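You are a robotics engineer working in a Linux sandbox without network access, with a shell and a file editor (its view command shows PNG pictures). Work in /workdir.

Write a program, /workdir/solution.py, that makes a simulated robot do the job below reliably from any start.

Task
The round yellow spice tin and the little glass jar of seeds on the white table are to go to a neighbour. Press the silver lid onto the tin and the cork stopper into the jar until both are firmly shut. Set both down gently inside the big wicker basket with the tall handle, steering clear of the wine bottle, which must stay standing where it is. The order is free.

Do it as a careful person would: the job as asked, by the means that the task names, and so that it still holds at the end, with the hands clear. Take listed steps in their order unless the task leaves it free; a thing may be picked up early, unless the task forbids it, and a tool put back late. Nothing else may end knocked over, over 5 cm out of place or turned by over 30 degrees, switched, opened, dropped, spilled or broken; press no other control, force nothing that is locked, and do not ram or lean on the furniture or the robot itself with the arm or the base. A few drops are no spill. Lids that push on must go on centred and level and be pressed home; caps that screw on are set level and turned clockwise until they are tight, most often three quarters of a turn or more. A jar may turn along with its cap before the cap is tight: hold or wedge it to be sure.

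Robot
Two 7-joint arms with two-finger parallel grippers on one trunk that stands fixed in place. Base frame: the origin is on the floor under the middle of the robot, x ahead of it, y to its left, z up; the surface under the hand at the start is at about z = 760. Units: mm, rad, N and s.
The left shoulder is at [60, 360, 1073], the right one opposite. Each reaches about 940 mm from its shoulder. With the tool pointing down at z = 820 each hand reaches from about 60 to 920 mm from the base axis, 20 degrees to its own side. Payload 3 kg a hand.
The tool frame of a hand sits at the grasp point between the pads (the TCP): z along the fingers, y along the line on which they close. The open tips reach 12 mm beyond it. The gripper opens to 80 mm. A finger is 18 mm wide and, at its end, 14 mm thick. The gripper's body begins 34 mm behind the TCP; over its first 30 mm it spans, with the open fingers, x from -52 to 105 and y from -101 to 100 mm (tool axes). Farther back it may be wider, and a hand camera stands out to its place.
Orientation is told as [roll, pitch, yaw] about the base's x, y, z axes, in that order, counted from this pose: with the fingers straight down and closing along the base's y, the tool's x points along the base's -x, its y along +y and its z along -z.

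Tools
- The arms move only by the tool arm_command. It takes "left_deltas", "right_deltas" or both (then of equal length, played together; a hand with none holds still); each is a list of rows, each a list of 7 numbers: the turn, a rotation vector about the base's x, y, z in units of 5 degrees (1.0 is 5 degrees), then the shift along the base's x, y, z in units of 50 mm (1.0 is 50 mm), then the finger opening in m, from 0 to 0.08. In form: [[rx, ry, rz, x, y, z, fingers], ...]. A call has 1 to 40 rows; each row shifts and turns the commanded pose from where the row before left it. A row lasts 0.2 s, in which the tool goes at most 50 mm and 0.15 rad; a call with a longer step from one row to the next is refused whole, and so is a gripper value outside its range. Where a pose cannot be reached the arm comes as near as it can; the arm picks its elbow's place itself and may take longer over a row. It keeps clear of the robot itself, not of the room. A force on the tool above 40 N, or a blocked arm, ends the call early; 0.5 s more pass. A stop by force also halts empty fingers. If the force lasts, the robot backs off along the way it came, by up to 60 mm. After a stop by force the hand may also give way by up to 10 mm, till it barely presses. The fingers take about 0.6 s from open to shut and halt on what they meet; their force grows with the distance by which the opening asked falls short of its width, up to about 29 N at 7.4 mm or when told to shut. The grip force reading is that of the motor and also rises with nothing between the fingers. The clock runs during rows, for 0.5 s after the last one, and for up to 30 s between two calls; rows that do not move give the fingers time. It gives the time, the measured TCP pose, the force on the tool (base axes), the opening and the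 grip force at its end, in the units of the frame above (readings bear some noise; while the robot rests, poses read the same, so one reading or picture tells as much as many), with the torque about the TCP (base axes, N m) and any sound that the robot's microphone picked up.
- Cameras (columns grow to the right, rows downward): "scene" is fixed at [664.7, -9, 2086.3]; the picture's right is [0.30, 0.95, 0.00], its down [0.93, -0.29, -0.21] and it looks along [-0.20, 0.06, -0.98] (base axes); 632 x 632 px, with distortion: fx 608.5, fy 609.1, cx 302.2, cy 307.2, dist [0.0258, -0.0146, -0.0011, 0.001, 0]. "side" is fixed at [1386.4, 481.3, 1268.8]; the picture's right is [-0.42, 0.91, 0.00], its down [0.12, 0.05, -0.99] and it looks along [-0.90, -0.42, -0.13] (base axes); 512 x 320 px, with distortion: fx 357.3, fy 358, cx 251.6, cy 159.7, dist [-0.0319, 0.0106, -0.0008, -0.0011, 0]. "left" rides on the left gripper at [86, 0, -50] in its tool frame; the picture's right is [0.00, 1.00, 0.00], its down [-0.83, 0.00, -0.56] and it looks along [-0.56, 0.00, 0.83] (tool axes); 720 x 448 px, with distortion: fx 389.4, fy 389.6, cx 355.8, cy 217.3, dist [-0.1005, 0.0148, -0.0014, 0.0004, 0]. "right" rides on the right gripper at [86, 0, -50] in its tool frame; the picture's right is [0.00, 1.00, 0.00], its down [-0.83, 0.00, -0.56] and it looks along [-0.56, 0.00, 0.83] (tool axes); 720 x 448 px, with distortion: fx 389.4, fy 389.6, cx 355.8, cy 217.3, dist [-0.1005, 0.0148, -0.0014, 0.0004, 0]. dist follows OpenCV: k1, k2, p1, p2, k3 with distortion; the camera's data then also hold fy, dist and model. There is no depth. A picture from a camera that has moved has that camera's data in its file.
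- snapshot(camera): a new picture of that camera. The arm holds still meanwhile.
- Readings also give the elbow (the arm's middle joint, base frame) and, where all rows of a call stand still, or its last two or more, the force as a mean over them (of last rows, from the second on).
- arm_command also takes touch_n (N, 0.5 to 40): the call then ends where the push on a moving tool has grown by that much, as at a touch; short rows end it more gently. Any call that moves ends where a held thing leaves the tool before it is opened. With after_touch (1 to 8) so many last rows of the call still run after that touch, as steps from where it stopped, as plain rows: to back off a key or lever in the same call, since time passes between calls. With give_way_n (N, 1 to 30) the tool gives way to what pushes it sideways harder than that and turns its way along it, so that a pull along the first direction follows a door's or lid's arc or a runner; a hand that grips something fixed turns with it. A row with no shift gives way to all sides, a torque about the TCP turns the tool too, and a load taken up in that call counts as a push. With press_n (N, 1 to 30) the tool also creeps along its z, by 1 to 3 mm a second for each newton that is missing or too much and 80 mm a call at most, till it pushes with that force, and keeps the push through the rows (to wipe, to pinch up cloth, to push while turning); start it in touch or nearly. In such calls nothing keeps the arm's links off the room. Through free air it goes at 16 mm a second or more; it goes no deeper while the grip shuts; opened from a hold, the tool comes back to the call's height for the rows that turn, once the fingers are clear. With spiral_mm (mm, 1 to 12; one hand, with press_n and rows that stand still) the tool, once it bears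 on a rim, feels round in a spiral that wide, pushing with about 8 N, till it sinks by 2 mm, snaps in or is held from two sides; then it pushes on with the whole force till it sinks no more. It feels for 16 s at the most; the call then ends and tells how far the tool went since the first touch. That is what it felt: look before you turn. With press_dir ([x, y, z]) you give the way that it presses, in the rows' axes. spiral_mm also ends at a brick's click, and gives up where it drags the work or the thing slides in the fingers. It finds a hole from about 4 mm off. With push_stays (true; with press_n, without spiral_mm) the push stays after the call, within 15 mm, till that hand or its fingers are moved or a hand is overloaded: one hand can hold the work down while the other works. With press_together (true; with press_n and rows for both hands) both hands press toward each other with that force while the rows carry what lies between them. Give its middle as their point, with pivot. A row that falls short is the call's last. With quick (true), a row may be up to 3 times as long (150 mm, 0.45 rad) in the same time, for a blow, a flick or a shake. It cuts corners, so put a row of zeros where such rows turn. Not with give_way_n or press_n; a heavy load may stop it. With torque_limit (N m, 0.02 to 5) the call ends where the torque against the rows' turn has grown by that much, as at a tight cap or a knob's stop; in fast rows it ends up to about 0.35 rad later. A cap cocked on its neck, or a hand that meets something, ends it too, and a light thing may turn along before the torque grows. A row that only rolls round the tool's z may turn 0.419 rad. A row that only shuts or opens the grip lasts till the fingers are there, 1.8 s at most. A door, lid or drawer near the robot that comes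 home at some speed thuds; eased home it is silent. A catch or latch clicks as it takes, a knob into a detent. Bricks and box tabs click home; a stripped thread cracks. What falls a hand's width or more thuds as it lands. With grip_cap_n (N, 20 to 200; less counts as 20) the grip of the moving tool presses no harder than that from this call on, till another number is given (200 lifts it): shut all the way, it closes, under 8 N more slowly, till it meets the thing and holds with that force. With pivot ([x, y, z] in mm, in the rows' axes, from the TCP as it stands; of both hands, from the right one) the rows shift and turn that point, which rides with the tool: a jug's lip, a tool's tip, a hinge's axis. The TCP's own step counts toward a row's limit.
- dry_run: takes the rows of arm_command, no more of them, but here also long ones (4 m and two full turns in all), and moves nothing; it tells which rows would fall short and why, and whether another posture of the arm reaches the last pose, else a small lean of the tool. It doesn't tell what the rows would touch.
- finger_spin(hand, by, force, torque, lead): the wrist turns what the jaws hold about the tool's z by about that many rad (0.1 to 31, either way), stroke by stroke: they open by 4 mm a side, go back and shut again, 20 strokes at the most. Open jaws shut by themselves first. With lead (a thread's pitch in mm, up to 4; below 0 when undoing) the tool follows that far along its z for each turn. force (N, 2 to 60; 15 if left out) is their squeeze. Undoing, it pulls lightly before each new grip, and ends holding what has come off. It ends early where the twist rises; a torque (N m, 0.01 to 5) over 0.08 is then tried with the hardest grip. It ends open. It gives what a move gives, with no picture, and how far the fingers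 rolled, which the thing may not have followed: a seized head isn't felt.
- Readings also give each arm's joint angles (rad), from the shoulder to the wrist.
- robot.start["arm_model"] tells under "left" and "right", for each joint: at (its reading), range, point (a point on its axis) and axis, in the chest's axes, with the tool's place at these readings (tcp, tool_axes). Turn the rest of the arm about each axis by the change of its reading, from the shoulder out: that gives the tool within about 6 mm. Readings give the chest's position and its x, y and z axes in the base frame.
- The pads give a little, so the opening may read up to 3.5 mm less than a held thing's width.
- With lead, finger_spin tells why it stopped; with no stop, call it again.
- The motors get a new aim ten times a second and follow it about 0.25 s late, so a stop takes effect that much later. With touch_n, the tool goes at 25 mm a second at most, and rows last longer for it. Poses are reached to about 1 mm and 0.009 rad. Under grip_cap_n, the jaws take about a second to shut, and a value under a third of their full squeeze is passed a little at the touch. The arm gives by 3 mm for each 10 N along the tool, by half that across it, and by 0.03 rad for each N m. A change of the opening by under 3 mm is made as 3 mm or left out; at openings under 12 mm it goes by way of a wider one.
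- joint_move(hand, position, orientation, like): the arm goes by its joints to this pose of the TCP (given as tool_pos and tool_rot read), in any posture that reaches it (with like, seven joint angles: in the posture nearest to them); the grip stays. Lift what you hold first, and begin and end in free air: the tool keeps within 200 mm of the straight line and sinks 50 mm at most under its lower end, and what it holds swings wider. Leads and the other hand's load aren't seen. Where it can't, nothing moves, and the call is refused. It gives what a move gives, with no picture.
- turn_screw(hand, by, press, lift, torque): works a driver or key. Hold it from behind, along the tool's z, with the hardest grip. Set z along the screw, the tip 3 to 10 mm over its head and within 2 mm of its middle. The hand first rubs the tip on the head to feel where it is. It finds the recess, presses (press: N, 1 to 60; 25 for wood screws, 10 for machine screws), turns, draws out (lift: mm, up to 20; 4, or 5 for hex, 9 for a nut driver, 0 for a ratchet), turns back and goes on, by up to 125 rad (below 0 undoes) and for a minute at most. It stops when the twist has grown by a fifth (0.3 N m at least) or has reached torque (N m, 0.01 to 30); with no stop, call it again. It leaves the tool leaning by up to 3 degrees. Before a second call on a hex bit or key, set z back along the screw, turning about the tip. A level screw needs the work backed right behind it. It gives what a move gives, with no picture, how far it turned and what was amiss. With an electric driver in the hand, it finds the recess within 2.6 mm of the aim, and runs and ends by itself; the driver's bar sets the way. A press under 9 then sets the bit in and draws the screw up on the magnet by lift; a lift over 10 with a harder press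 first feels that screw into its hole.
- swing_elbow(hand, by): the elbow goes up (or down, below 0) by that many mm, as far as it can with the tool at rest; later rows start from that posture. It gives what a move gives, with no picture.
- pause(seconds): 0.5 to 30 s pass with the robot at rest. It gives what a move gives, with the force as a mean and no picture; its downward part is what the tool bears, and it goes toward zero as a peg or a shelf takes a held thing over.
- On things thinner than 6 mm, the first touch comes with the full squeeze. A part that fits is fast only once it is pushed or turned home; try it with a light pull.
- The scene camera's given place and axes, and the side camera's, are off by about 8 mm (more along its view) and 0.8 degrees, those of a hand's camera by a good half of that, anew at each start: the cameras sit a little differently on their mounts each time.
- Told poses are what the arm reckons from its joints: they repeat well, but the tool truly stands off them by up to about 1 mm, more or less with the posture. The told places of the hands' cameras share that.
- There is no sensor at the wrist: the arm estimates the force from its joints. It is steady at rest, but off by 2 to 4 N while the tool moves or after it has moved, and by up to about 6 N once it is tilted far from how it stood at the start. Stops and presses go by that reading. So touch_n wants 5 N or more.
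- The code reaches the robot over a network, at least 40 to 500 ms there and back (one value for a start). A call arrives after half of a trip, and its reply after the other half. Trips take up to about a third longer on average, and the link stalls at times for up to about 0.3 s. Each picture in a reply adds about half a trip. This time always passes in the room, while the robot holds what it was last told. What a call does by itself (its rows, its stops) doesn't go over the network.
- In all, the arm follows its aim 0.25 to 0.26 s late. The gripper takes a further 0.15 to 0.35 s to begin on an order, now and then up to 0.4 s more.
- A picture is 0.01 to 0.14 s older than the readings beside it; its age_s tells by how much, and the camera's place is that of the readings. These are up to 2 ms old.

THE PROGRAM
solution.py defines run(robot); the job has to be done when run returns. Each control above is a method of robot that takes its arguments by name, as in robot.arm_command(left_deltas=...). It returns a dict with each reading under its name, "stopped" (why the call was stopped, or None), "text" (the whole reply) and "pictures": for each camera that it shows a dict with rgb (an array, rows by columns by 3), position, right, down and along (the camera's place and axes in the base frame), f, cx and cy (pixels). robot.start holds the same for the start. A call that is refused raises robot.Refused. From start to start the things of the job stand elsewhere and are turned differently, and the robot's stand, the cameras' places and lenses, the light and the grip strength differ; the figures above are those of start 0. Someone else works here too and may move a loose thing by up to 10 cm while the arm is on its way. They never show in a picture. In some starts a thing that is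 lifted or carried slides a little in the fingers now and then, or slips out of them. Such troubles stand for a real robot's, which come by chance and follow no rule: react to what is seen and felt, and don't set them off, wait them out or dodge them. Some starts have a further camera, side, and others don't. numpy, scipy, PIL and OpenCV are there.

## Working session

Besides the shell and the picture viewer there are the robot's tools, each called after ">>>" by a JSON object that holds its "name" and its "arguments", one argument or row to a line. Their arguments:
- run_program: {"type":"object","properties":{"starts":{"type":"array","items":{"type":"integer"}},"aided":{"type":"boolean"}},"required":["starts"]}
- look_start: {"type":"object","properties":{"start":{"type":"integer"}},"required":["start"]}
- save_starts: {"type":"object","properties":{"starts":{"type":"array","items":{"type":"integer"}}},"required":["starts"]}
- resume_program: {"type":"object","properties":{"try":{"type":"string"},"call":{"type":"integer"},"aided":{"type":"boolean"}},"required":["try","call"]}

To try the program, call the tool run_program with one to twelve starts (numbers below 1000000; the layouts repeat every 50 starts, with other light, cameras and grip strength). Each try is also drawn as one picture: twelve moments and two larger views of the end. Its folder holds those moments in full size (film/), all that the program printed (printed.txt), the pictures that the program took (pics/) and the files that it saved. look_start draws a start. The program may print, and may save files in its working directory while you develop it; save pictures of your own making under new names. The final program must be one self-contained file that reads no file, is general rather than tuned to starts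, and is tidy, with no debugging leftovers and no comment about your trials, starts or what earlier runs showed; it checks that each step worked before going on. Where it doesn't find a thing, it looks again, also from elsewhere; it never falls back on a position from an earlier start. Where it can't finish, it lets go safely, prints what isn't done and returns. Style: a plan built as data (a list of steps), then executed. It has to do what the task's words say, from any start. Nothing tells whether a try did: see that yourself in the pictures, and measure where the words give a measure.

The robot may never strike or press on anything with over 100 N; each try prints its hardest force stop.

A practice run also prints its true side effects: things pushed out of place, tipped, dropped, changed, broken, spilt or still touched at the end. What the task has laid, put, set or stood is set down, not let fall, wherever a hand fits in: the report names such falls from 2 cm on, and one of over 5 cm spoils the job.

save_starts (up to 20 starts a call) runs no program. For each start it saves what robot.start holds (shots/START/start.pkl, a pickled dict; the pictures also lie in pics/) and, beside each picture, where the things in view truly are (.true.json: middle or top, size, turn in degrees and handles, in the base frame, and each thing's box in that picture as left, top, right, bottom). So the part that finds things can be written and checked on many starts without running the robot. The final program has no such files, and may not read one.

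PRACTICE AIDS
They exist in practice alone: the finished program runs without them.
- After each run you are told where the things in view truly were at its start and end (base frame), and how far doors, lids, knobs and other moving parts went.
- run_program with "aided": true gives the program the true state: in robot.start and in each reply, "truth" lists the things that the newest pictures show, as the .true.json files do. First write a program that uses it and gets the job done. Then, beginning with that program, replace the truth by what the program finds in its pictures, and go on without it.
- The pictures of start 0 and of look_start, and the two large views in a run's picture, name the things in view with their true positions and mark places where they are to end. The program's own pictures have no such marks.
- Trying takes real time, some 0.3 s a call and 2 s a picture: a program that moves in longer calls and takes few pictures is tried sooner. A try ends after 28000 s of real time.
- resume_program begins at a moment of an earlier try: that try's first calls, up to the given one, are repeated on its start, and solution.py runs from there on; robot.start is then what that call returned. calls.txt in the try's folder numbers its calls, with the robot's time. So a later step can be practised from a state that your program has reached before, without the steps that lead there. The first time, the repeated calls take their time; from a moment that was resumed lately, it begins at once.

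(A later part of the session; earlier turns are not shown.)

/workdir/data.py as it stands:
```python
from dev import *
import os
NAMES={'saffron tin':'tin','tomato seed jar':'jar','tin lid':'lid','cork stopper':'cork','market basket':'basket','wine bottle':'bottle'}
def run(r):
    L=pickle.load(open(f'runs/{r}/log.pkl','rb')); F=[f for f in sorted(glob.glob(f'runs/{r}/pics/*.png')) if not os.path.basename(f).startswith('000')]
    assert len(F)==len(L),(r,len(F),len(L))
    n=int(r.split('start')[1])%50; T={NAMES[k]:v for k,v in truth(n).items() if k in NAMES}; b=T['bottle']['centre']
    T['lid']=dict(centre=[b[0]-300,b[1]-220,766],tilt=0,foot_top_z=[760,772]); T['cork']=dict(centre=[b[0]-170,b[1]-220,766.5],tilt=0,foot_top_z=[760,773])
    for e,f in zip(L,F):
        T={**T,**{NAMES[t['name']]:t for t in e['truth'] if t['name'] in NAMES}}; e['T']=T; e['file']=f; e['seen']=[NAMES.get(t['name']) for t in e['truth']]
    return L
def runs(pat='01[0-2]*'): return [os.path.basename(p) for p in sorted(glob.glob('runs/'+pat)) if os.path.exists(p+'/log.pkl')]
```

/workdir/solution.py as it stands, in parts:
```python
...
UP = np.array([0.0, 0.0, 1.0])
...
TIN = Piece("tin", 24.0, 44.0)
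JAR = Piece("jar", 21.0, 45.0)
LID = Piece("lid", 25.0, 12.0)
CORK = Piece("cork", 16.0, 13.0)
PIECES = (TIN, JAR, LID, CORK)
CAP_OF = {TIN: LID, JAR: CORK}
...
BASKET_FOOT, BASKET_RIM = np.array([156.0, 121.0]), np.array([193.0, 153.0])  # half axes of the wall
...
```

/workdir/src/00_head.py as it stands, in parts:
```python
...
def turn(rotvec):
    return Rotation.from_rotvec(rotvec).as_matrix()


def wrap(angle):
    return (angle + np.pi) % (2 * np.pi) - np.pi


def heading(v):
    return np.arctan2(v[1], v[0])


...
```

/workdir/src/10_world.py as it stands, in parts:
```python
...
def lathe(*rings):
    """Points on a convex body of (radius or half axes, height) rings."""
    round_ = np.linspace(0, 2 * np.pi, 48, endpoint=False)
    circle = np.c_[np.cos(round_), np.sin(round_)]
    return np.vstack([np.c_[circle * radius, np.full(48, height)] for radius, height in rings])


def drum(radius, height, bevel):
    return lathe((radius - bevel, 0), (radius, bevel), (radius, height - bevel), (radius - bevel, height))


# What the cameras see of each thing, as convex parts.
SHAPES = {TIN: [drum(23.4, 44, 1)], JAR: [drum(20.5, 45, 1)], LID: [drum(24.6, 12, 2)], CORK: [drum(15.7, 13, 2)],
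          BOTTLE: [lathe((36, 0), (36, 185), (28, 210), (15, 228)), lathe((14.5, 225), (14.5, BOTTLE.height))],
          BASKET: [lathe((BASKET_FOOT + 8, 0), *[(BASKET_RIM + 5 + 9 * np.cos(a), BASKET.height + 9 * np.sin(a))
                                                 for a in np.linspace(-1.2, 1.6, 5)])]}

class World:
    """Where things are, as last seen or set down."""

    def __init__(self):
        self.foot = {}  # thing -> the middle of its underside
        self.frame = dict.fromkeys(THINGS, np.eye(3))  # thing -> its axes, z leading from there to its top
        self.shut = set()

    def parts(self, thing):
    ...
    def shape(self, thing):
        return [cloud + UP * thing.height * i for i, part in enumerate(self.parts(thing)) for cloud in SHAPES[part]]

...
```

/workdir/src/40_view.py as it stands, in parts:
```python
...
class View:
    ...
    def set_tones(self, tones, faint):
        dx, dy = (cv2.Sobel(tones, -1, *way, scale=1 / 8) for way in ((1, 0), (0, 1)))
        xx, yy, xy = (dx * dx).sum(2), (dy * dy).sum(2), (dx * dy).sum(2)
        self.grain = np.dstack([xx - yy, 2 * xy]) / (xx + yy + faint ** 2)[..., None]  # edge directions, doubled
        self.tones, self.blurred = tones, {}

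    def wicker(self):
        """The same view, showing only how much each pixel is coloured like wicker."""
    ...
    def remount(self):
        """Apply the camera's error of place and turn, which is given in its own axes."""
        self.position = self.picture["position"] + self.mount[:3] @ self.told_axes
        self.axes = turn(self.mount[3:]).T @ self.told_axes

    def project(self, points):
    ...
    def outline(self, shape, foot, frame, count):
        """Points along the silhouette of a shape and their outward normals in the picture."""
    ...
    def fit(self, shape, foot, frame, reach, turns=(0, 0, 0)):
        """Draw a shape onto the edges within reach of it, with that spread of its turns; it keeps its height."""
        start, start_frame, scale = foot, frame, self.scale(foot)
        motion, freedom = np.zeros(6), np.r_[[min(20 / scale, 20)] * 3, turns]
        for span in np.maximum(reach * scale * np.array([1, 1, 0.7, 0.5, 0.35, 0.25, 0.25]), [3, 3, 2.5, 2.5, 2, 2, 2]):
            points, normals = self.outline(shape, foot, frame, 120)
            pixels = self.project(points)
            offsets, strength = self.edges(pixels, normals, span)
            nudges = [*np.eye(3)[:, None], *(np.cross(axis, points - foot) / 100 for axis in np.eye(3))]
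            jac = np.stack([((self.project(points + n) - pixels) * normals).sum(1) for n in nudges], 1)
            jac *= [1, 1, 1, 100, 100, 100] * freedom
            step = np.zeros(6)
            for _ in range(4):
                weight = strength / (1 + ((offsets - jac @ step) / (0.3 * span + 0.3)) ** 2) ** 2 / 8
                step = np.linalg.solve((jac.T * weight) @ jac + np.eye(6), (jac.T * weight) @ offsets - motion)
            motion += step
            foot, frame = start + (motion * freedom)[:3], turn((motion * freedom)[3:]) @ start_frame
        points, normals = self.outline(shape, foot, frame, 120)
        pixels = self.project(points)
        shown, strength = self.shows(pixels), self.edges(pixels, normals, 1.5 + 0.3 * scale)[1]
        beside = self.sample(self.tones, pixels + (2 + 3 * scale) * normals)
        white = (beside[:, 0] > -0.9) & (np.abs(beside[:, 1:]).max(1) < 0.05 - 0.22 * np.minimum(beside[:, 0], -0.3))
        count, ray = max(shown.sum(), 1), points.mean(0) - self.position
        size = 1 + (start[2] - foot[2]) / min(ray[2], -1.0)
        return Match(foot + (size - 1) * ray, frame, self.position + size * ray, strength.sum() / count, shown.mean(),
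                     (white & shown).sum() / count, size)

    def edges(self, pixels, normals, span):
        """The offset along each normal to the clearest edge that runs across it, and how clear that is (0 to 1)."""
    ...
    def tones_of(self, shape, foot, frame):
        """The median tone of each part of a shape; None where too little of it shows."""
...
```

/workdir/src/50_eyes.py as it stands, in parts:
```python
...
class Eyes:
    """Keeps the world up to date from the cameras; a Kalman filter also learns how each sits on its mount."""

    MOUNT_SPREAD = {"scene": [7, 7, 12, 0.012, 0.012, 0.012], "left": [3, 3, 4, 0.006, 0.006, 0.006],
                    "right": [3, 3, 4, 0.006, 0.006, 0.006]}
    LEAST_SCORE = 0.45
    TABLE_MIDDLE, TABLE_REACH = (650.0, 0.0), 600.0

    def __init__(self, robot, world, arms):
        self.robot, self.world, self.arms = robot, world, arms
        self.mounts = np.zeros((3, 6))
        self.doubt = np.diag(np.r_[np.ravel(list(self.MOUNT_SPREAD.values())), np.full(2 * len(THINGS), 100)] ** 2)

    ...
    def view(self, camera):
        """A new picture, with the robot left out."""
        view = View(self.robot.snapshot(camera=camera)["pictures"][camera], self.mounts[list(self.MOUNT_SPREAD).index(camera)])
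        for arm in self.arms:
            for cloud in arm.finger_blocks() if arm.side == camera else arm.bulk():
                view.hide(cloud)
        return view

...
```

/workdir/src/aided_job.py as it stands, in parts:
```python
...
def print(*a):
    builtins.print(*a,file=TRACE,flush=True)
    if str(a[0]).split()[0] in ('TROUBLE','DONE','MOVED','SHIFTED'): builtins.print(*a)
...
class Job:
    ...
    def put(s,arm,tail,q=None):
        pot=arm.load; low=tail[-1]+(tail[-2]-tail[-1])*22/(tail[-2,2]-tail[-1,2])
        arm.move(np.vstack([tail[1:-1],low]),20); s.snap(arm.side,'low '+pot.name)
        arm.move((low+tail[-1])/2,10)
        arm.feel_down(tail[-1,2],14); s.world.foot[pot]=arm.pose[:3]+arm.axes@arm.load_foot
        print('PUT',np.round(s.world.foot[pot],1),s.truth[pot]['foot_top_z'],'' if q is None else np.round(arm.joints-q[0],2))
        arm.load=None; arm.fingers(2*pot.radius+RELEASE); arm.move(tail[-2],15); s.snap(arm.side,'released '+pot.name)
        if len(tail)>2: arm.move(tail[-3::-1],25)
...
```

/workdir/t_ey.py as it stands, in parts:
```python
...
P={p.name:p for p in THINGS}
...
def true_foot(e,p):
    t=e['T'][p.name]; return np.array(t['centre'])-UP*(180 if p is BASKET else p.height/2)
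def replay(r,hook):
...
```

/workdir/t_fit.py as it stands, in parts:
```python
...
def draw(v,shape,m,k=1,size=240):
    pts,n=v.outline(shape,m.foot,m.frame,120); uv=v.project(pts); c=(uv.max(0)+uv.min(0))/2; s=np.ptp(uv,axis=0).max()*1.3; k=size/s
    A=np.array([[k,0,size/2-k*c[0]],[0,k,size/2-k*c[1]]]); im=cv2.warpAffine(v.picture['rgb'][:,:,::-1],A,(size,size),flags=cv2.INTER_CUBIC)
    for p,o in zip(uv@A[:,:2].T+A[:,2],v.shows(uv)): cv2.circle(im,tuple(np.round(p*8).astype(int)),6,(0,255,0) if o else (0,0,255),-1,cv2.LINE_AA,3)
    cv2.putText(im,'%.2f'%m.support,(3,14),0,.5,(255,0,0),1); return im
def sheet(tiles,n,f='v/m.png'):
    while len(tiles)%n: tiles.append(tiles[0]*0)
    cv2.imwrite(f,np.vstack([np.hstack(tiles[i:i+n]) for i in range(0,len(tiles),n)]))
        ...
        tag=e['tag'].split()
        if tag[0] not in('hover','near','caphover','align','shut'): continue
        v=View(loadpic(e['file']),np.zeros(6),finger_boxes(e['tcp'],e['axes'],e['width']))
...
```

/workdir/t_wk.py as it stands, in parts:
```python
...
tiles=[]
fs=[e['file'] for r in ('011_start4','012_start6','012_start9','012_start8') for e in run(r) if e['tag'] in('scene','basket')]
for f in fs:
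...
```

```bash
cd /workdir && cat > t_b3.py <<'E'
from t_ey import *
from t_fit import draw,sheet
tiles=[]
old=Eyes.record
def rec(s,view,cam,thing,m):
    if thing is BASKET and want[0]:
        tiles.append(draw(view,s.world.shape(thing),m,size=400)); wv=view.wicker(); wv.picture={**view.picture,'rgb':np.uint8(255*wv.tones)}; tiles.append(draw(wv,s.world.shape(thing),m,size=400))
    return old(s,view,cam,thing,m)
Eyes.record=rec; want=[1]
for r in sys.argv[1:]: replay(r,lambda *a:0)
sheet(tiles[:16],4)
E
python t_b3.py 012_start8 012_start9
```

```text
(no output)
```

View /workdir/v/m.png

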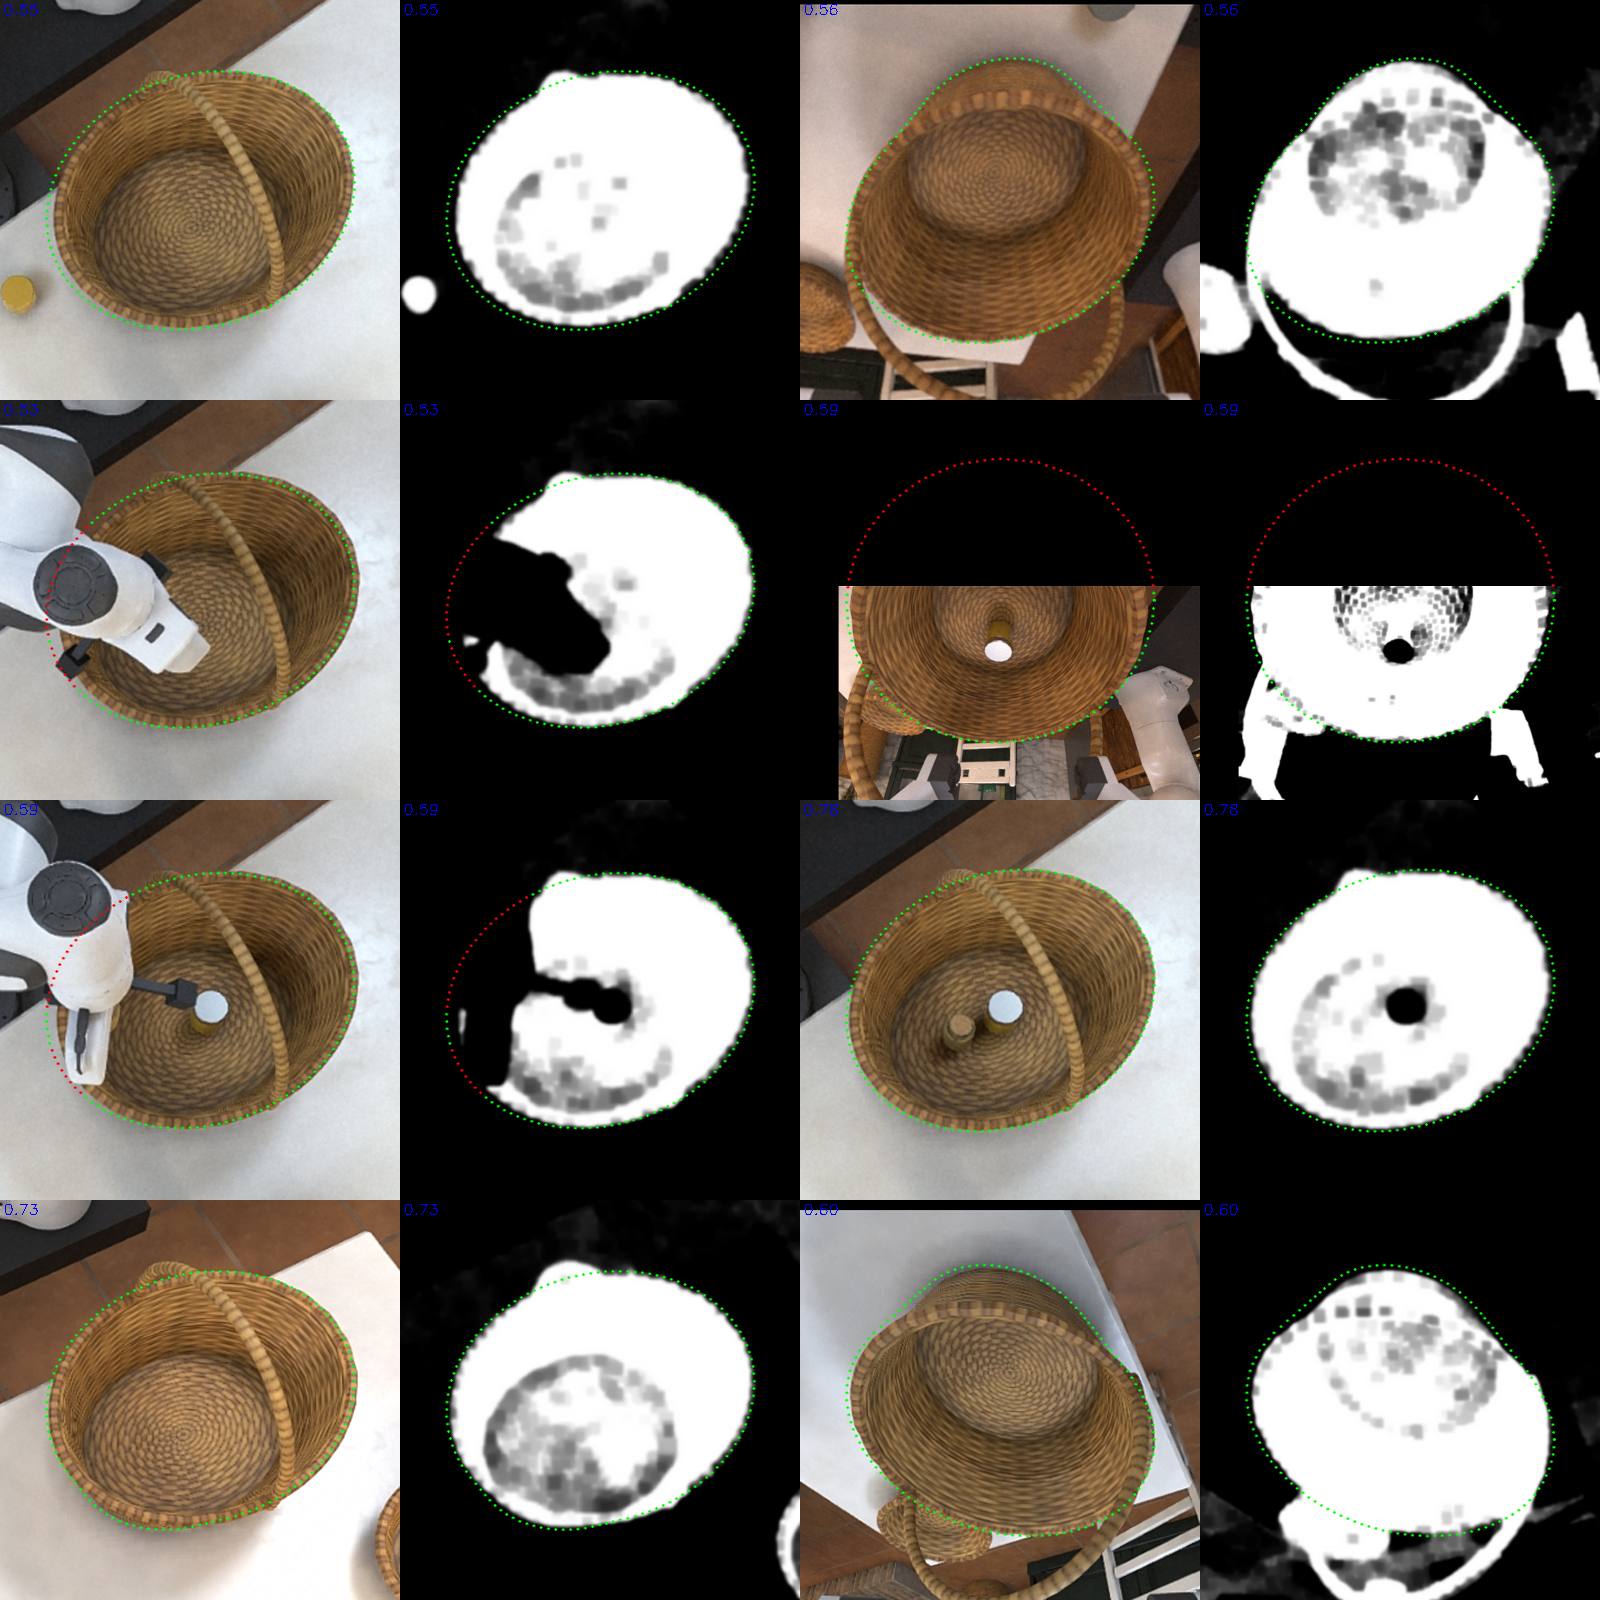

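```bash
cd /workdir && python - <<'E'
s=open('src/40_view.py').read()
s=s.replace('''            for _ in range(4):
                weight = strength / (1 + ((offsets - jac @ step) / (0.3 * span + 0.3)) ** 2) ** 2 / 8''','''            for trust in span * np.array([1, 0.6, 0.4, 0.3]) + 0.3:
                weight = strength / (1 + ((offsets - jac @ step) / trust) ** 2) ** 2 / 8''')
open('src/40_view.py','w').write(s)
s=open('src/10_world.py').read()
s=s.replace('BASKET_FOOT + 8','BASKET_FOOT + 5').replace('BASKET_RIM + 5 + 9','BASKET_RIM + 1 + 9')
open('src/10_world.py','w').write(s)
E
cat > t_sh.py <<'E'
from t_ey import *
from scipy.optimize import least_squares
from scipy.sparse import lil_matrix
obs=[]; cur={}
old=Eyes.record
def rec(s,view,cam,thing,m):
    if thing not in s.world.shut and thing is not BOTTLE and m.score>.6 and m.visible>.6:
        v=view.wicker() if thing is BASKET else view
        foot=s.world.foot.get(thing,m.foot); f=m.foot+(1/m.size-1)*(m.middle-view.position)
        pts,n=v.outline(s.world.shape(thing),f,m.frame,60); px=v.project(pts); off,st=v.edges(px,n,3); k=st>.8
        vv=copy.copy(view); vv.tones=vv.grain=vv.blurred=vv.open=None; vv.picture={a:b for a,b in view.picture.items() if a!='rgb'}
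        cur.setdefault('new',[]).append((vv,thing,(px+off[:,None]*n)[k],n[k],cam))
    return old(s,view,cam,thing,m)
Eyes.record=rec
RS=['010_start1','011_start0','011_start2','012_start3','012_start4','012_start5','012_start6','012_start7','012_start8','012_start9','012_start10']; npic=0
for ri,r in enumerate(RS):
    def hook(e,w,ey,seen,dt,a):
        global npic
        L=cur.pop('new',[])
        if e['cam']=='left' or not L: return
        for v,th,px,n,cam in L: obs.append((ri*2+(cam=='right'),npic,v,th,px,n,true_foot(e,th),turn(UP*np.radians(e['T']['basket']['yaw'])) if th is BASKET else np.eye(3)))
        npic+=1
    replay(r,hook)
print(len(obs),npic)
x0=np.r_[23.4,44,1,20.5,45,1,24.6,12,2,15.7,13,2, 203,163,160,9,161,126]; NS=len(x0); NM=12*len(RS)
def shapes(x):
    S={t:drum(*x[3*i:3*i+3]) for i,t in enumerate(PIECES)}; a,b,h,r,fa,fb=x[12:18]
    S[BASKET]=lathe((np.array([fa,fb]),0),*[(np.array([a,b])-r+r*np.cos(t),h+r*np.sin(t)) for t in np.linspace(-1.2,1.6,5)]); return S
pri=np.r_[[2]*12,[10]*6,np.tile([7,7,12,.012,.012,.012,3,3,4,.006,.006,.006],len(RS)),[.5]*(3*npic)]
def res(z):
    x=z*pri; S=shapes(x[:NS]+x0); out=[]
    for mi,pi,v,th,px,n,foot,fr in obs:
        v.mount=x[NS+6*mi:NS+6*mi+6]; v.remount(); uv=v.project(foot+x[NS+NM+3*pi:][:3]+S[th]@fr.T)
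        out.append(((uv@n.T).max(0)-(px*n).sum(1))/(2 if th is BASKET else 1))
    return np.concatenate(out+[z])
N=len(pri); M=sum(len(o[4]) for o in obs); sp=lil_matrix((M+N,N)); i=0
for mi,pi,v,th,px,n,*_ in obs:
    k=len(px); c=list(range(12,18)) if th is BASKET else list(range(3*PIECES.index(th),3*PIECES.index(th)+3))
    sp[i:i+k,c+list(range(NS+6*mi,NS+6*mi+6))+list(range(NS+NM+3*pi,NS+NM+3*pi+3))]=1; i+=k
for j in range(N): sp[M+j,j]=1
o=least_squares(res,np.zeros(N),jac_sparsity=sp,loss='soft_l1',f_scale=1,max_nfev=25); x=o.x*pri
np.set_printoptions(precision=2); print((x[:NS]+x0)[:12].reshape(4,3),(x[:NS]+x0)[12:]); print(x[NS:NS+NM].reshape(-1,12)*([1,1,1,1e3,1e3,1e3]*2)); print('pic shift sd',x[NS+NM:].reshape(-1,3).std(0),x[NS+NM:].reshape(-1,3).mean(0),'rms',np.sqrt((o.fun[:M]**2).mean()))
E
time python t_sh.py
```

```text
330 168
[[23.19 43.3   1.05]
 [20.06 45.24  1.25]
 [24.3  10.85  0.65]
 [15.42 13.35  1.87]] [202.88 163.37 159.2    1.41 155.22 124.35]
[[  4.48  -3.28  11.42  -2.    -6.78  -2.89  -2.32   4.75   8.26  -5.02   7.85  -2.18]
 [ -8.4    1.54   3.1   -6.14  12.45 -13.93   1.87  -0.23  -2.77  -6.13   0.15   0.31]
 [  6.75  -5.04  -2.48   4.32  -6.81  -5.    -0.04   4.04   4.22   1.72   4.43  -8.1 ]
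 [  1.19   6.76   5.18 -14.68  -2.77  11.8    2.63  -4.07   1.72   0.1    4.91 -10.08]
 [ -4.36  -3.61  -4.69  -5.58   0.07  -2.15   2.99   1.22   3.32  -3.52   4.22   7.13]
 [  0.19  -9.71 -20.06   0.55   2.08  -4.56   3.32  -4.05  -0.43  -0.41   2.24  -0.86]
 [  6.5  -31.74  13.5  -12.96   8.08   1.5    2.38  -6.77 -15.42   1.63  -0.49   0.08]
 [  5.02   6.88 -16.71 -10.14  -0.89 -13.02   2.63  -1.07  -0.04   6.64   1.21   0.05]
 [  1.04   7.83 -18.49  10.19  12.54  -5.23   0.01  -1.24  -3.79  -6.08   0.18 -11.74]
 [  3.46  25.58  -0.34  10.78   6.37  -5.25  -0.13  -2.93   0.4   -3.22   4.    11.32]
 [-19.27 -16.28 -18.41   0.49  16.62  10.78  -0.     0.29  -6.37   1.1    1.33   3.83]]
pic shift sd [0.71 0.52 0.9 ] [ 0.02 -0.01 -0.08] rms 0.8090845801554596
real	1m19.421s
user	1m19.573s
sys	0m2.437s
```

```bash
cd /workdir && python - <<'E'
s=open('src/10_world.py').read()
a=s.index('SHAPES = {'); b=s.index('class World')
s=s[:a]+'''SHAPES = {TIN: [drum(23.2, 43.5, 1)], JAR: [drum(20.1, 45, 1.2)], LID: [drum(24.3, 11, 0.8)], CORK: [drum(15.4, 13.3, 1.9)],
          BOTTLE: [lathe((36, 0), (36, 185), (28, 210), (15, 228)), lathe((14.5, 225), (14.5, BOTTLE.height))],
          BASKET: [lathe((BASKET_FOOT + 1, 0), (BASKET_RIM + 10, BASKET.height - 1))]}


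'''+s[b:]
open('src/10_world.py','w').write(s)
s=open('src/50_eyes.py').read()
s=s.replace('''    MOUNT_SPREAD = {"scene": [7, 7, 12, 0.012, 0.012, 0.012], "left": [3, 3, 4, 0.006, 0.006, 0.006],
                    "right": [3, 3, 4, 0.006, 0.006, 0.006]}''','''    MOUNT_SPREAD = {"scene": [10, 10, 16, 0.011, 0.011, 0.011], "left": [3.5, 3.5, 8, 0.006, 0.006, 0.009],
                    "right": [3.5, 3.5, 8, 0.006, 0.006, 0.009]}''')
open('src/50_eyes.py','w').write(s)
E
cat > t_e2.py <<'E'
from t_ey import *
for r in sys.argv[1:] or ['010_start1','011_start0','011_start2','012_start3','012_start4','012_start5','012_start6','012_start7','012_start8','012_start9','012_start10']:
    out=[]
    def hook(e,w,ey,seen,dt,a):
        tag=e['tag'].split(); er=lambda p,f=None:((w.foot[p] if f is None else f)-true_foot(e,p))[:2]
        if tag[0] in('near','hover','gripped','stowed','shut','released'):
            p=P[tag[1]]
            if p not in seen: out.append('MISS:'+e['tag'])
            elif tag[0]=='near': out.append('%s%s'%(p.name[0],er(p)))
        if tag[0] in('align','caphover'):
            p=P[tag[1]]; c=CAP_OF[p]
            out.append('A%s%s'%(p.name[0],e['axes'][:2,:2].T@(er(p,seen[p].foot)-er(c,seen[c].foot))) if p in seen and c in seen else 'MISS:'+e['tag'])
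        if tag[0] in('basket','entry','scene') and (e['cam']=='scene' or tag[0]=='basket'):
            out.append('B%s%.1f(%.2f)'%(er(BASKET),np.degrees(wrap(2*(heading(w.frame[BASKET][:,0])-np.radians(e['T']['basket']['yaw'])))/2),seen[BASKET].score if BASKET in seen else 0))
        for p in w.foot:
            if np.linalg.norm(er(p))>(8 if tag[0]!='scene' else 30): out.append('OFF:%s:%s%s'%(e['tag'],p.name,er(p)))
    w,ey=replay(r,hook); print(r,' '.join(out).replace('[ ','['))
E
python t_e2.py
```

```text
010_start1 B[-0.1  5. ]-0.6(0.89) l[-0.6  0.3] At[3.5 -0.1] MISS:align tin c[0.4 0.6] Aj[0.9 -0.2] Aj[0.6 -0. ] B[-0.2  1.7]0.2(0.76) t[0.4 0.9] B[-0.5  2. ]0.2(0.85) j[0.6 0.2] B[-0.5  2. ]0.2(0.83)
011_start0 B[-7.3 -4.6]-1.4(0.94) l[-0.2 -0.2] At[0.8 0.3] At[-0.6 -0.3] c[-0.1  0. ] Aj[-0.5  0.7] Aj[-0.7  0.7] B[1.2 -0.4]-1.4(0.73) t[0.4 0.1] MISS:gripped tin
011_start2 B[9.3 3.4]-0.3(0.90) l[0.3 1.1] At[1.6 0.1] At[-0.8  0.3] c[0.5 0.1] Aj[0.8 0.4] Aj[0.  0.7] B[2.9 1.4]-0.3(0.69) t[-0.  -0.9] MISS:gripped tin B[3.  1.4]-0.5(0.87) MISS:stowed tin j[0.2 -0.5]
012_start3 B[-23.7  -4.6]1.5(0.89) l[0.4 0.3] At[0.4 0.1] At[-0.3 -0.3] c[0.4 -0. ] Aj[-0.1 -0.1] Aj[-1.  0.] B[-2.3  1.7]1.5(0.73) t[0.1 0.3] B[-2.2  1.5]1.5(0.84) j[0.9 -0.1] B[-1.1  1.3]1.5(0.86)
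012_start4 B[-4.4  3.2]-2.4(0.82) l[1.6 0.3] MISS:caphover tin MISS:align tin c[1.1 0.4] Aj[-0.3  0.4] Aj[0.4 -0.4] B[0.9 -0.4]-2.4(0.73) t[1.3 0.3] B[1.3 -0.8]-2.3(0.81) j[1.  0.7] B[0.2 -1.3]-2.3(0.79) MISS:stowed jar
012_start5 B[7.3 -2. ]0.4(0.85) OFF:calib:lid[7.9 4.5] l[0.9 0.8] At[0.1 -0.2] At[-0.8  0.1] c[-0.1  0.4] Aj[-0.4  0.5] Aj[-0.5 -0.5] t[-0.2  0.2] B[0.4 0.5]-1.7(0.81) t[0.4 0.1] B[1.  0.9]-1.7(0.86)
012_start6 B[22.4 -8.2]-0.6(0.91) OFF:calib:basket[7.8 7.1] OFF:calib:tin[5.  7.7] OFF:calib:jar[4.7 8.1] OFF:calib:lid[6.2 7.1] OFF:calib:cork[4.4 8.3] l[1.2 -1.4] At[0.8 0. ] At[-0.1  0.4] c[0.2 -0.9] Aj[1.  -0.2] Aj[-0.5  0.4] B[3.1 0.4]-0.6(0.66) t[0.7 -1.2] MISS:gripped tin B[3.2 0.5]-0.6(0.89) j[0.3 -0.6] B[1.8 -0.5]-0.6(0.90)
012_start7 B[-15.7 -12.6]-0.5(0.85) l[-0.  -0.2] At[1.  0.1] At[-0.2 -0.2] c[-0.4 -0. ] Aj[0.  0.2] Aj[0.1 -0.3] B[0.3 -1.8]1.4(0.75) t[-0.6 -0.1] B[0.5 -2.1]1.4(0.78) j[-0.7  0.2] B[1. -1.]1.4(0.83)
012_start8 B[-7.3 -18.9]1.4(0.85) OFF:calib:basket[-0.4 -9.6] l[0.2 -0.1] At[0.5 0.5] MISS:align tin c[-0.2 -0.7] Aj[0.2 0.4] Aj[-0.2  0. ] B[-1.6 -3.4]1.4(0.70) t[-0.3  0.4] B[-1.5 -3.6]1.4(0.74) j[-0.5 -0.5] B[-1.5 -3.2]1.4(0.78)
012_start9 B[-15.6  -4.2]0.4(0.78) l[0.9 -0.5] At[0.6 0.2] MISS:align tin c[0.3 -0.4] Aj[-0.6 -0.2] Aj[1.1 -0.6] B[-0.4 -3.4]0.4(0.67) t[0.4 0.2] B[0.1 -3.2]0.4(0.78) j[0.5 -0.9] B[0.3 -2.8]0.4(0.84) MISS:stowed jar
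012_start10 B[12.6 -4.8]0.4(0.91) l[-0.  -0.3] At[0.6 0.3] At[-0.3 -0.4] c[0. 0.] MISS:caphover jar Aj[-0.   0.5] B[1.2 -0.9]0.4(0.75) MISS:near tin MISS:gripped tin B[1.4 -0.9]0.1(0.89) MISS:stowed tin j[-0.2  0. ] B[0.1 -0.8]0.1(0.89) MISS:stowed jar
```

```bash
cd /workdir && cat > t_e3.py <<'E'
from t_ey import *
from t_fit import draw,sheet
got=[]; tiles=[]; old=Eyes.rate
def rate(s,view,thing,m,held):
    sc=old(s,view,thing,m,held); v=copy.copy(view); v.open=view.open.copy(); got.append((thing,sc,m,v,view.tones_of(s.world.shape(thing),m.foot,m.frame),s.world.shape(thing))); return sc
Eyes.rate=rate
np.set_printoptions(precision=2)
for r in sys.argv[1:] or ['010_start1','011_start2','012_start4','012_start8','012_start9','012_start10']:
    def hook(e,w,ey,seen,dt,a):
        tag=e['tag'].split(); want=[]
        if tag[0] in('near','hover','stowed','shut','released'): want=[P[tag[1]]]
        if tag[0] in('align','caphover'): want=[P[tag[1]],CAP_OF[P[tag[1]]]]
        for p in want:
            if p not in seen:
                c=[g for g in got if g[0] is p]
                if not c: print(r,e['tag'],p.name,'no candidate'); continue
                _,sc,m,v,tn,sh=min(c,key=lambda g:np.linalg.norm(g[2].foot-true_foot(e,p))); print(len(tiles),r,e['tag'],p.name,'sc %.2f sup %.2f vis %.2f white %.2f size %.2f'%(sc,m.support,m.visible,m.on_white,m.size),tn,m.foot-true_foot(e,p)); tiles.append(draw(v,sh,m,size=300))
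        got.clear()
    replay(r,hook)
sheet(tiles,5)
E
python t_e3.py
```

```text
0 010_start1 align tin tin sc 0.35 sup 0.84 vis 0.62 white 1.00 size 1.08 [array([-1.11,  0.23,  0.71], dtype=float32)] [-1.31 -0.11 -0.  ]
011_start2 stowed tin tin no candidate
012_start4 caphover tin tin no candidate
012_start4 align tin tin no candidate
012_start4 stowed jar jar no candidate
1 012_start8 align tin lid sc 0.22 sup 0.93 vis 0.73 white 0.34 size 1.02 [array([-1.05,  0.13,  0.19], dtype=float32)] [0.24 0.29 0.4 ]
2 012_start9 align tin tin sc 0.33 sup 0.99 vis 0.62 white 1.00 size 1.03 [array([-1.19,  0.16,  0.65], dtype=float32)] [ 1.59 -0.18 -0.  ]
012_start9 stowed jar jar no candidate
3 012_start10 caphover jar cork sc 0.44 sup 1.00 vis 0.65 white 0.88 size 0.99 [array([-1.13,  0.25,  0.31], dtype=float32)] [-0.52  0.06  0.  ]
4 012_start10 near tin tin sc 0.05 sup 0.95 vis 1.00 white 0.83 size 1.01 [array([-0.27,  0.05,  0.08], dtype=float32), array([-0.41, -0.04, -0.04], dtype=float32)] [0.18 0.02 0.  ]
012_start10 stowed tin tin no candidate
5 012_start10 stowed jar jar sc 0.41 sup 0.78 vis 1.00 white 0.00 size 1.00 [array([-1.04,  0.18,  0.39], dtype=float32), array([-0.51,  0.2 ,  0.29], dtype=float32)] [ 0.74 -0.77  0.  ]
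```

View /workdir/v/m.png

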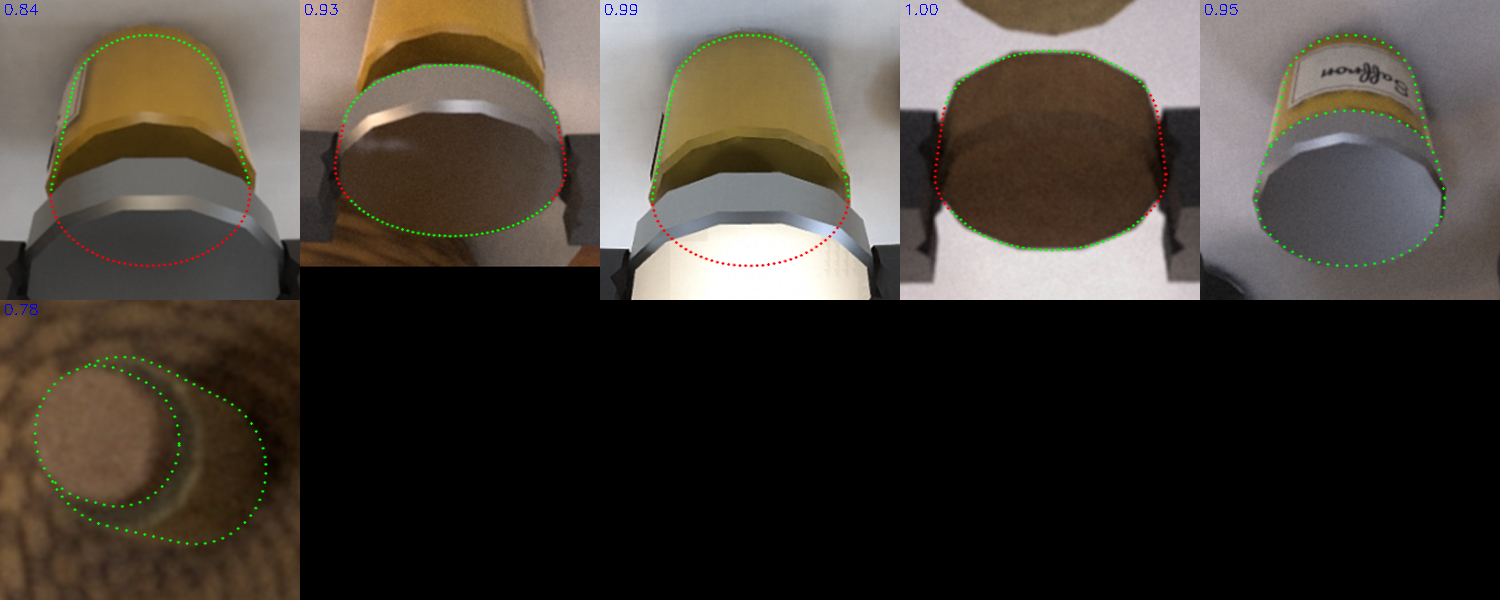

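```bash
cd /workdir && cat > t_e4.py <<'E'
from t_ey import *
from t_fit import draw,sheet
tiles=[]; vs=[]; old=Eyes.view
def view(s,c): v=old(s,c); vs.append(v); return v
Eyes.view=view
for r,tags in (('012_start4',('caphover tin','align tin','stowed jar')),('011_start2',('stowed tin',)),('012_start10',('stowed tin',)),('012_start9',('stowed jar',))):
    def hook(e,w,ey,seen,dt,a):
        if e['tag'] in tags:
            v=vs[-1]; im=v.picture['rgb'][:,:,::-1].copy(); im[v.open==0]=im[v.open==0]//2+np.uint8([100,0,0]); tiles.append(im)
    replay(r,hook)
sheet(tiles,3)
E
python t_e4.py
```

```text
(no output)
```

View /workdir/v/m.png

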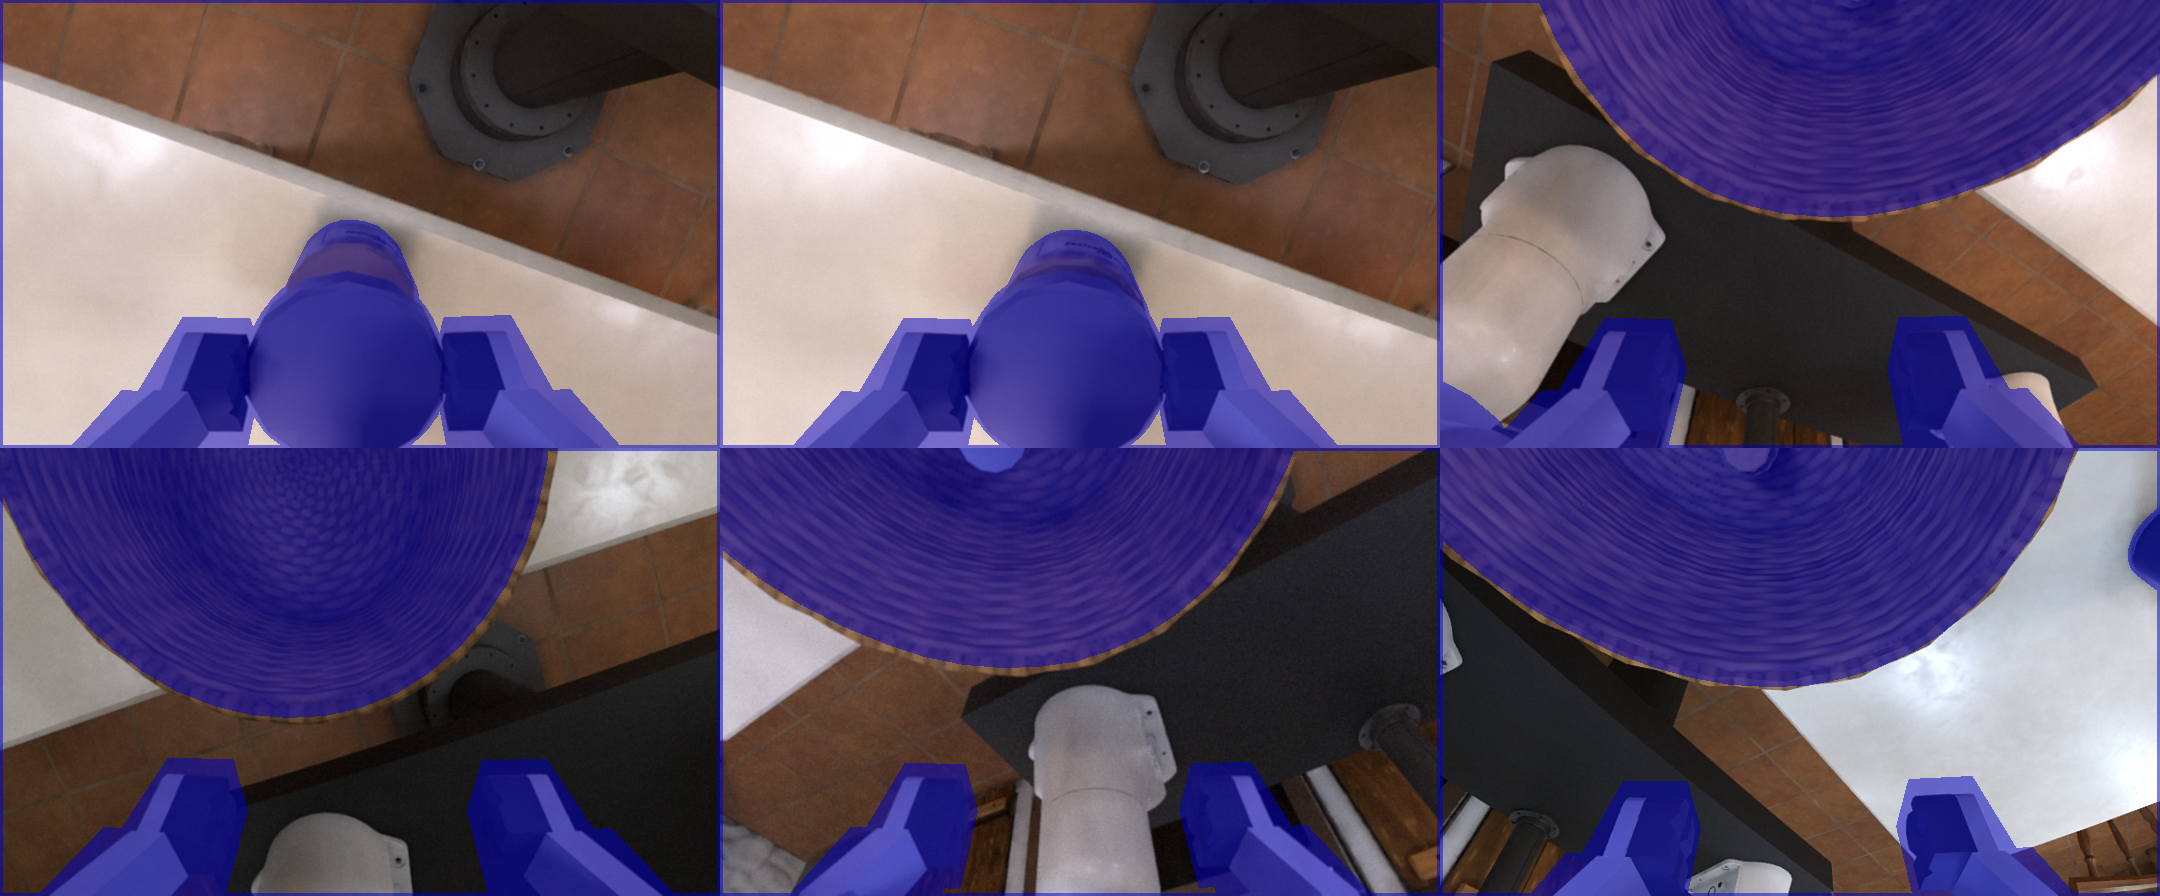

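```bash
cd /workdir && cat > t_b4.py <<'E'
from t_ey import *
old=Eyes.record; cur=[]
def rec(s,view,cam,thing,m):
    if thing is BASKET:
        sh=s.world.shape(thing); f=m.foot+(1/m.size-1)*(m.middle-view.position); wv=view.wicker()
        res=[m,wv.fit(sh,m.foot,m.frame,8,(0,0,.15)),view.fit(sh,m.foot,m.frame,5,(0,0,.15))]
        # blend: true edges, weighted by wicker edge
        b=copy.copy(view); b.set_tones(np.dstack([view.tones[...,0]*0,view.tones[...,1]*.3,view.tones[...,2]])+0*wv.tones,0.02); res.append(b.fit(sh,m.foot,m.frame,6,(0,0,.15)))
        cur.append(res)
    return old(s,view,cam,thing,m)
Eyes.record=rec; A={}
for r in ['010_start1','011_start0','011_start2','012_start3','012_start4','012_start5','012_start6','012_start7','012_start8','012_start9','012_start10']:
    def hook(e,w,ey,seen,dt,a):
        for res in cur:
            row=[np.r_[(m.foot-true_foot(e,BASKET))[:2],np.degrees(wrap(2*(heading(m.frame[:,0])-np.radians(e['T']['basket']['yaw'])))/2),m.support,m.size] for m in res]
            A.setdefault((e['cam'],e['tag'].split()[0]),[]).append(row)
        cur.clear()
    replay(r,hook)
np.set_printoptions(precision=2)
for k,v in A.items():
    v=np.array(v); print(k,len(v)); 
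    for j in range(4): print('   rms',np.sqrt((v[:,j,:3]**2).mean(0)),'max',np.abs(v[:,j,:3]).max(0),'sup',v[:,j,3].min().round(2),v[:,j,3].mean().round(2),'size',v[:,j,4].mean().round(3))
E
python t_b4.py; python -c "
import pickle,numpy as np
z=[[pickle.load(open(f'shots/{s}/start.pkl','rb'))[k+'_tool_pos'] for k in('left','right')] for s in range(40)]; z=np.array(z); print(z.min(0),z.max(0))"
```

```text
('scene', 'scene') 11
   rms [13.4   8.07  1.1 ] max [23.71 18.94  2.38] sup 0.78 0.87 size 0.998
   rms [13.42  8.16  1.24] max [23.72 19.51  2.35] sup 0.75 0.85 size 0.998
   rms [13.47  7.66  2.55] max [24.83 16.5   5.  ] sup 0.58 0.85 size 1.006
   rms [13.59  7.66  1.61] max [26.01 16.8   2.81] sup 0.72 0.86 size 1.004
('right', 'basket') 10
   rms [1.27 1.25 1.37] max [2.68 2.34 2.54] sup 0.66 0.72 size 1.006
   rms [1.33 1.29 1.59] max [2.82 2.38 2.84] sup 0.65 0.72 size 1.006
   rms [3.1  2.82 2.81] max [5.62 5.27 4.27] sup 0.69 0.8 size 1.015
   rms [1.63 1.56 1.63] max [4.13 2.92 4.05] sup 0.71 0.78 size 1.019
('right', 'entry') 1
   rms [0.18 2.72 0.55] max [0.18 2.72 0.55] sup 0.69 0.69 size 1.036
   rms [0.3  2.61 0.92] max [0.3  2.61 0.92] sup 0.69 0.69 size 1.034
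   rms [1.53 6.64 5.11] max [1.53 6.64 5.11] sup 0.56 0.56 size 1.013
   rms [2.6  5.56 3.03] max [2.6  5.56 3.03] sup 0.4 0.4 size 1.027
('scene', 'entry') 18
   rms [1.72 2.51 1.15] max [3.66 6.37 2.35] sup 0.74 0.83 size 1.0
   rms [1.8  2.58 1.22] max [3.83 6.55 2.33] sup 0.76 0.83 size 1.0
   rms [3.09 2.63 2.31] max [5.31 4.41 4.62] sup 0.58 0.83 size 1.006
   rms [2.87 2.65 1.67] max [6.17 6.   2.86] sup 0.72 0.89 size 1.008
('right', 'stowed') 3
   rms [1.06 1.48 1.48] max [1.5  2.19 2.2 ] sup 0.53 0.59 size 1.03
   rms [1.17 1.48 1.67] max [1.64 2.09 2.43] sup 0.48 0.58 size 1.03
   rms [1.19 7.18 0.77] max [1.92 9.27 1.26] sup 0.45 0.65 size 0.995
   rms [2.33 8.6  2.23] max [ 3.13 10.12  3.77] sup 0.61 0.64 size 1.026
('scene', 'end') 8
   rms [1.65 1.84 1.04] max [2.52 3.   1.89] sup 0.71 0.83 size 0.999
   rms [1.64 1.83 1.04] max [2.53 3.01 2.06] sup 0.72 0.83 size 1.0
   rms [3.37 2.04 2.36] max [6.13 3.07 3.5 ] sup 0.76 0.87 size 1.011
   rms [3.77 1.97 2.29] max [6.06 3.44 3.22] sup 0.79 0.87 size 1.008
('left', 'basket') 1
   rms [0.88 2.02 1.75] max [0.88 2.02 1.75] sup 0.81 0.81 size 0.997
   rms [0.86 2.05 1.87] max [0.86 2.05 1.87] sup 0.83 0.83 size 0.997
   rms [1.11 3.32 2.56] max [1.11 3.32 2.56] sup 0.81 0.81 size 1.005
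   rms [0.94 3.11 2.54] max [0.94 3.11 2.54] sup 0.83 0.83 size 1.002
[[ 325.8   37.9 1330.9]
 [ 370.4 -424.5 1333.1]] [[ 546.1  329.8 1434.6]
 [ 568.4 -113.1 1439.5]]
```

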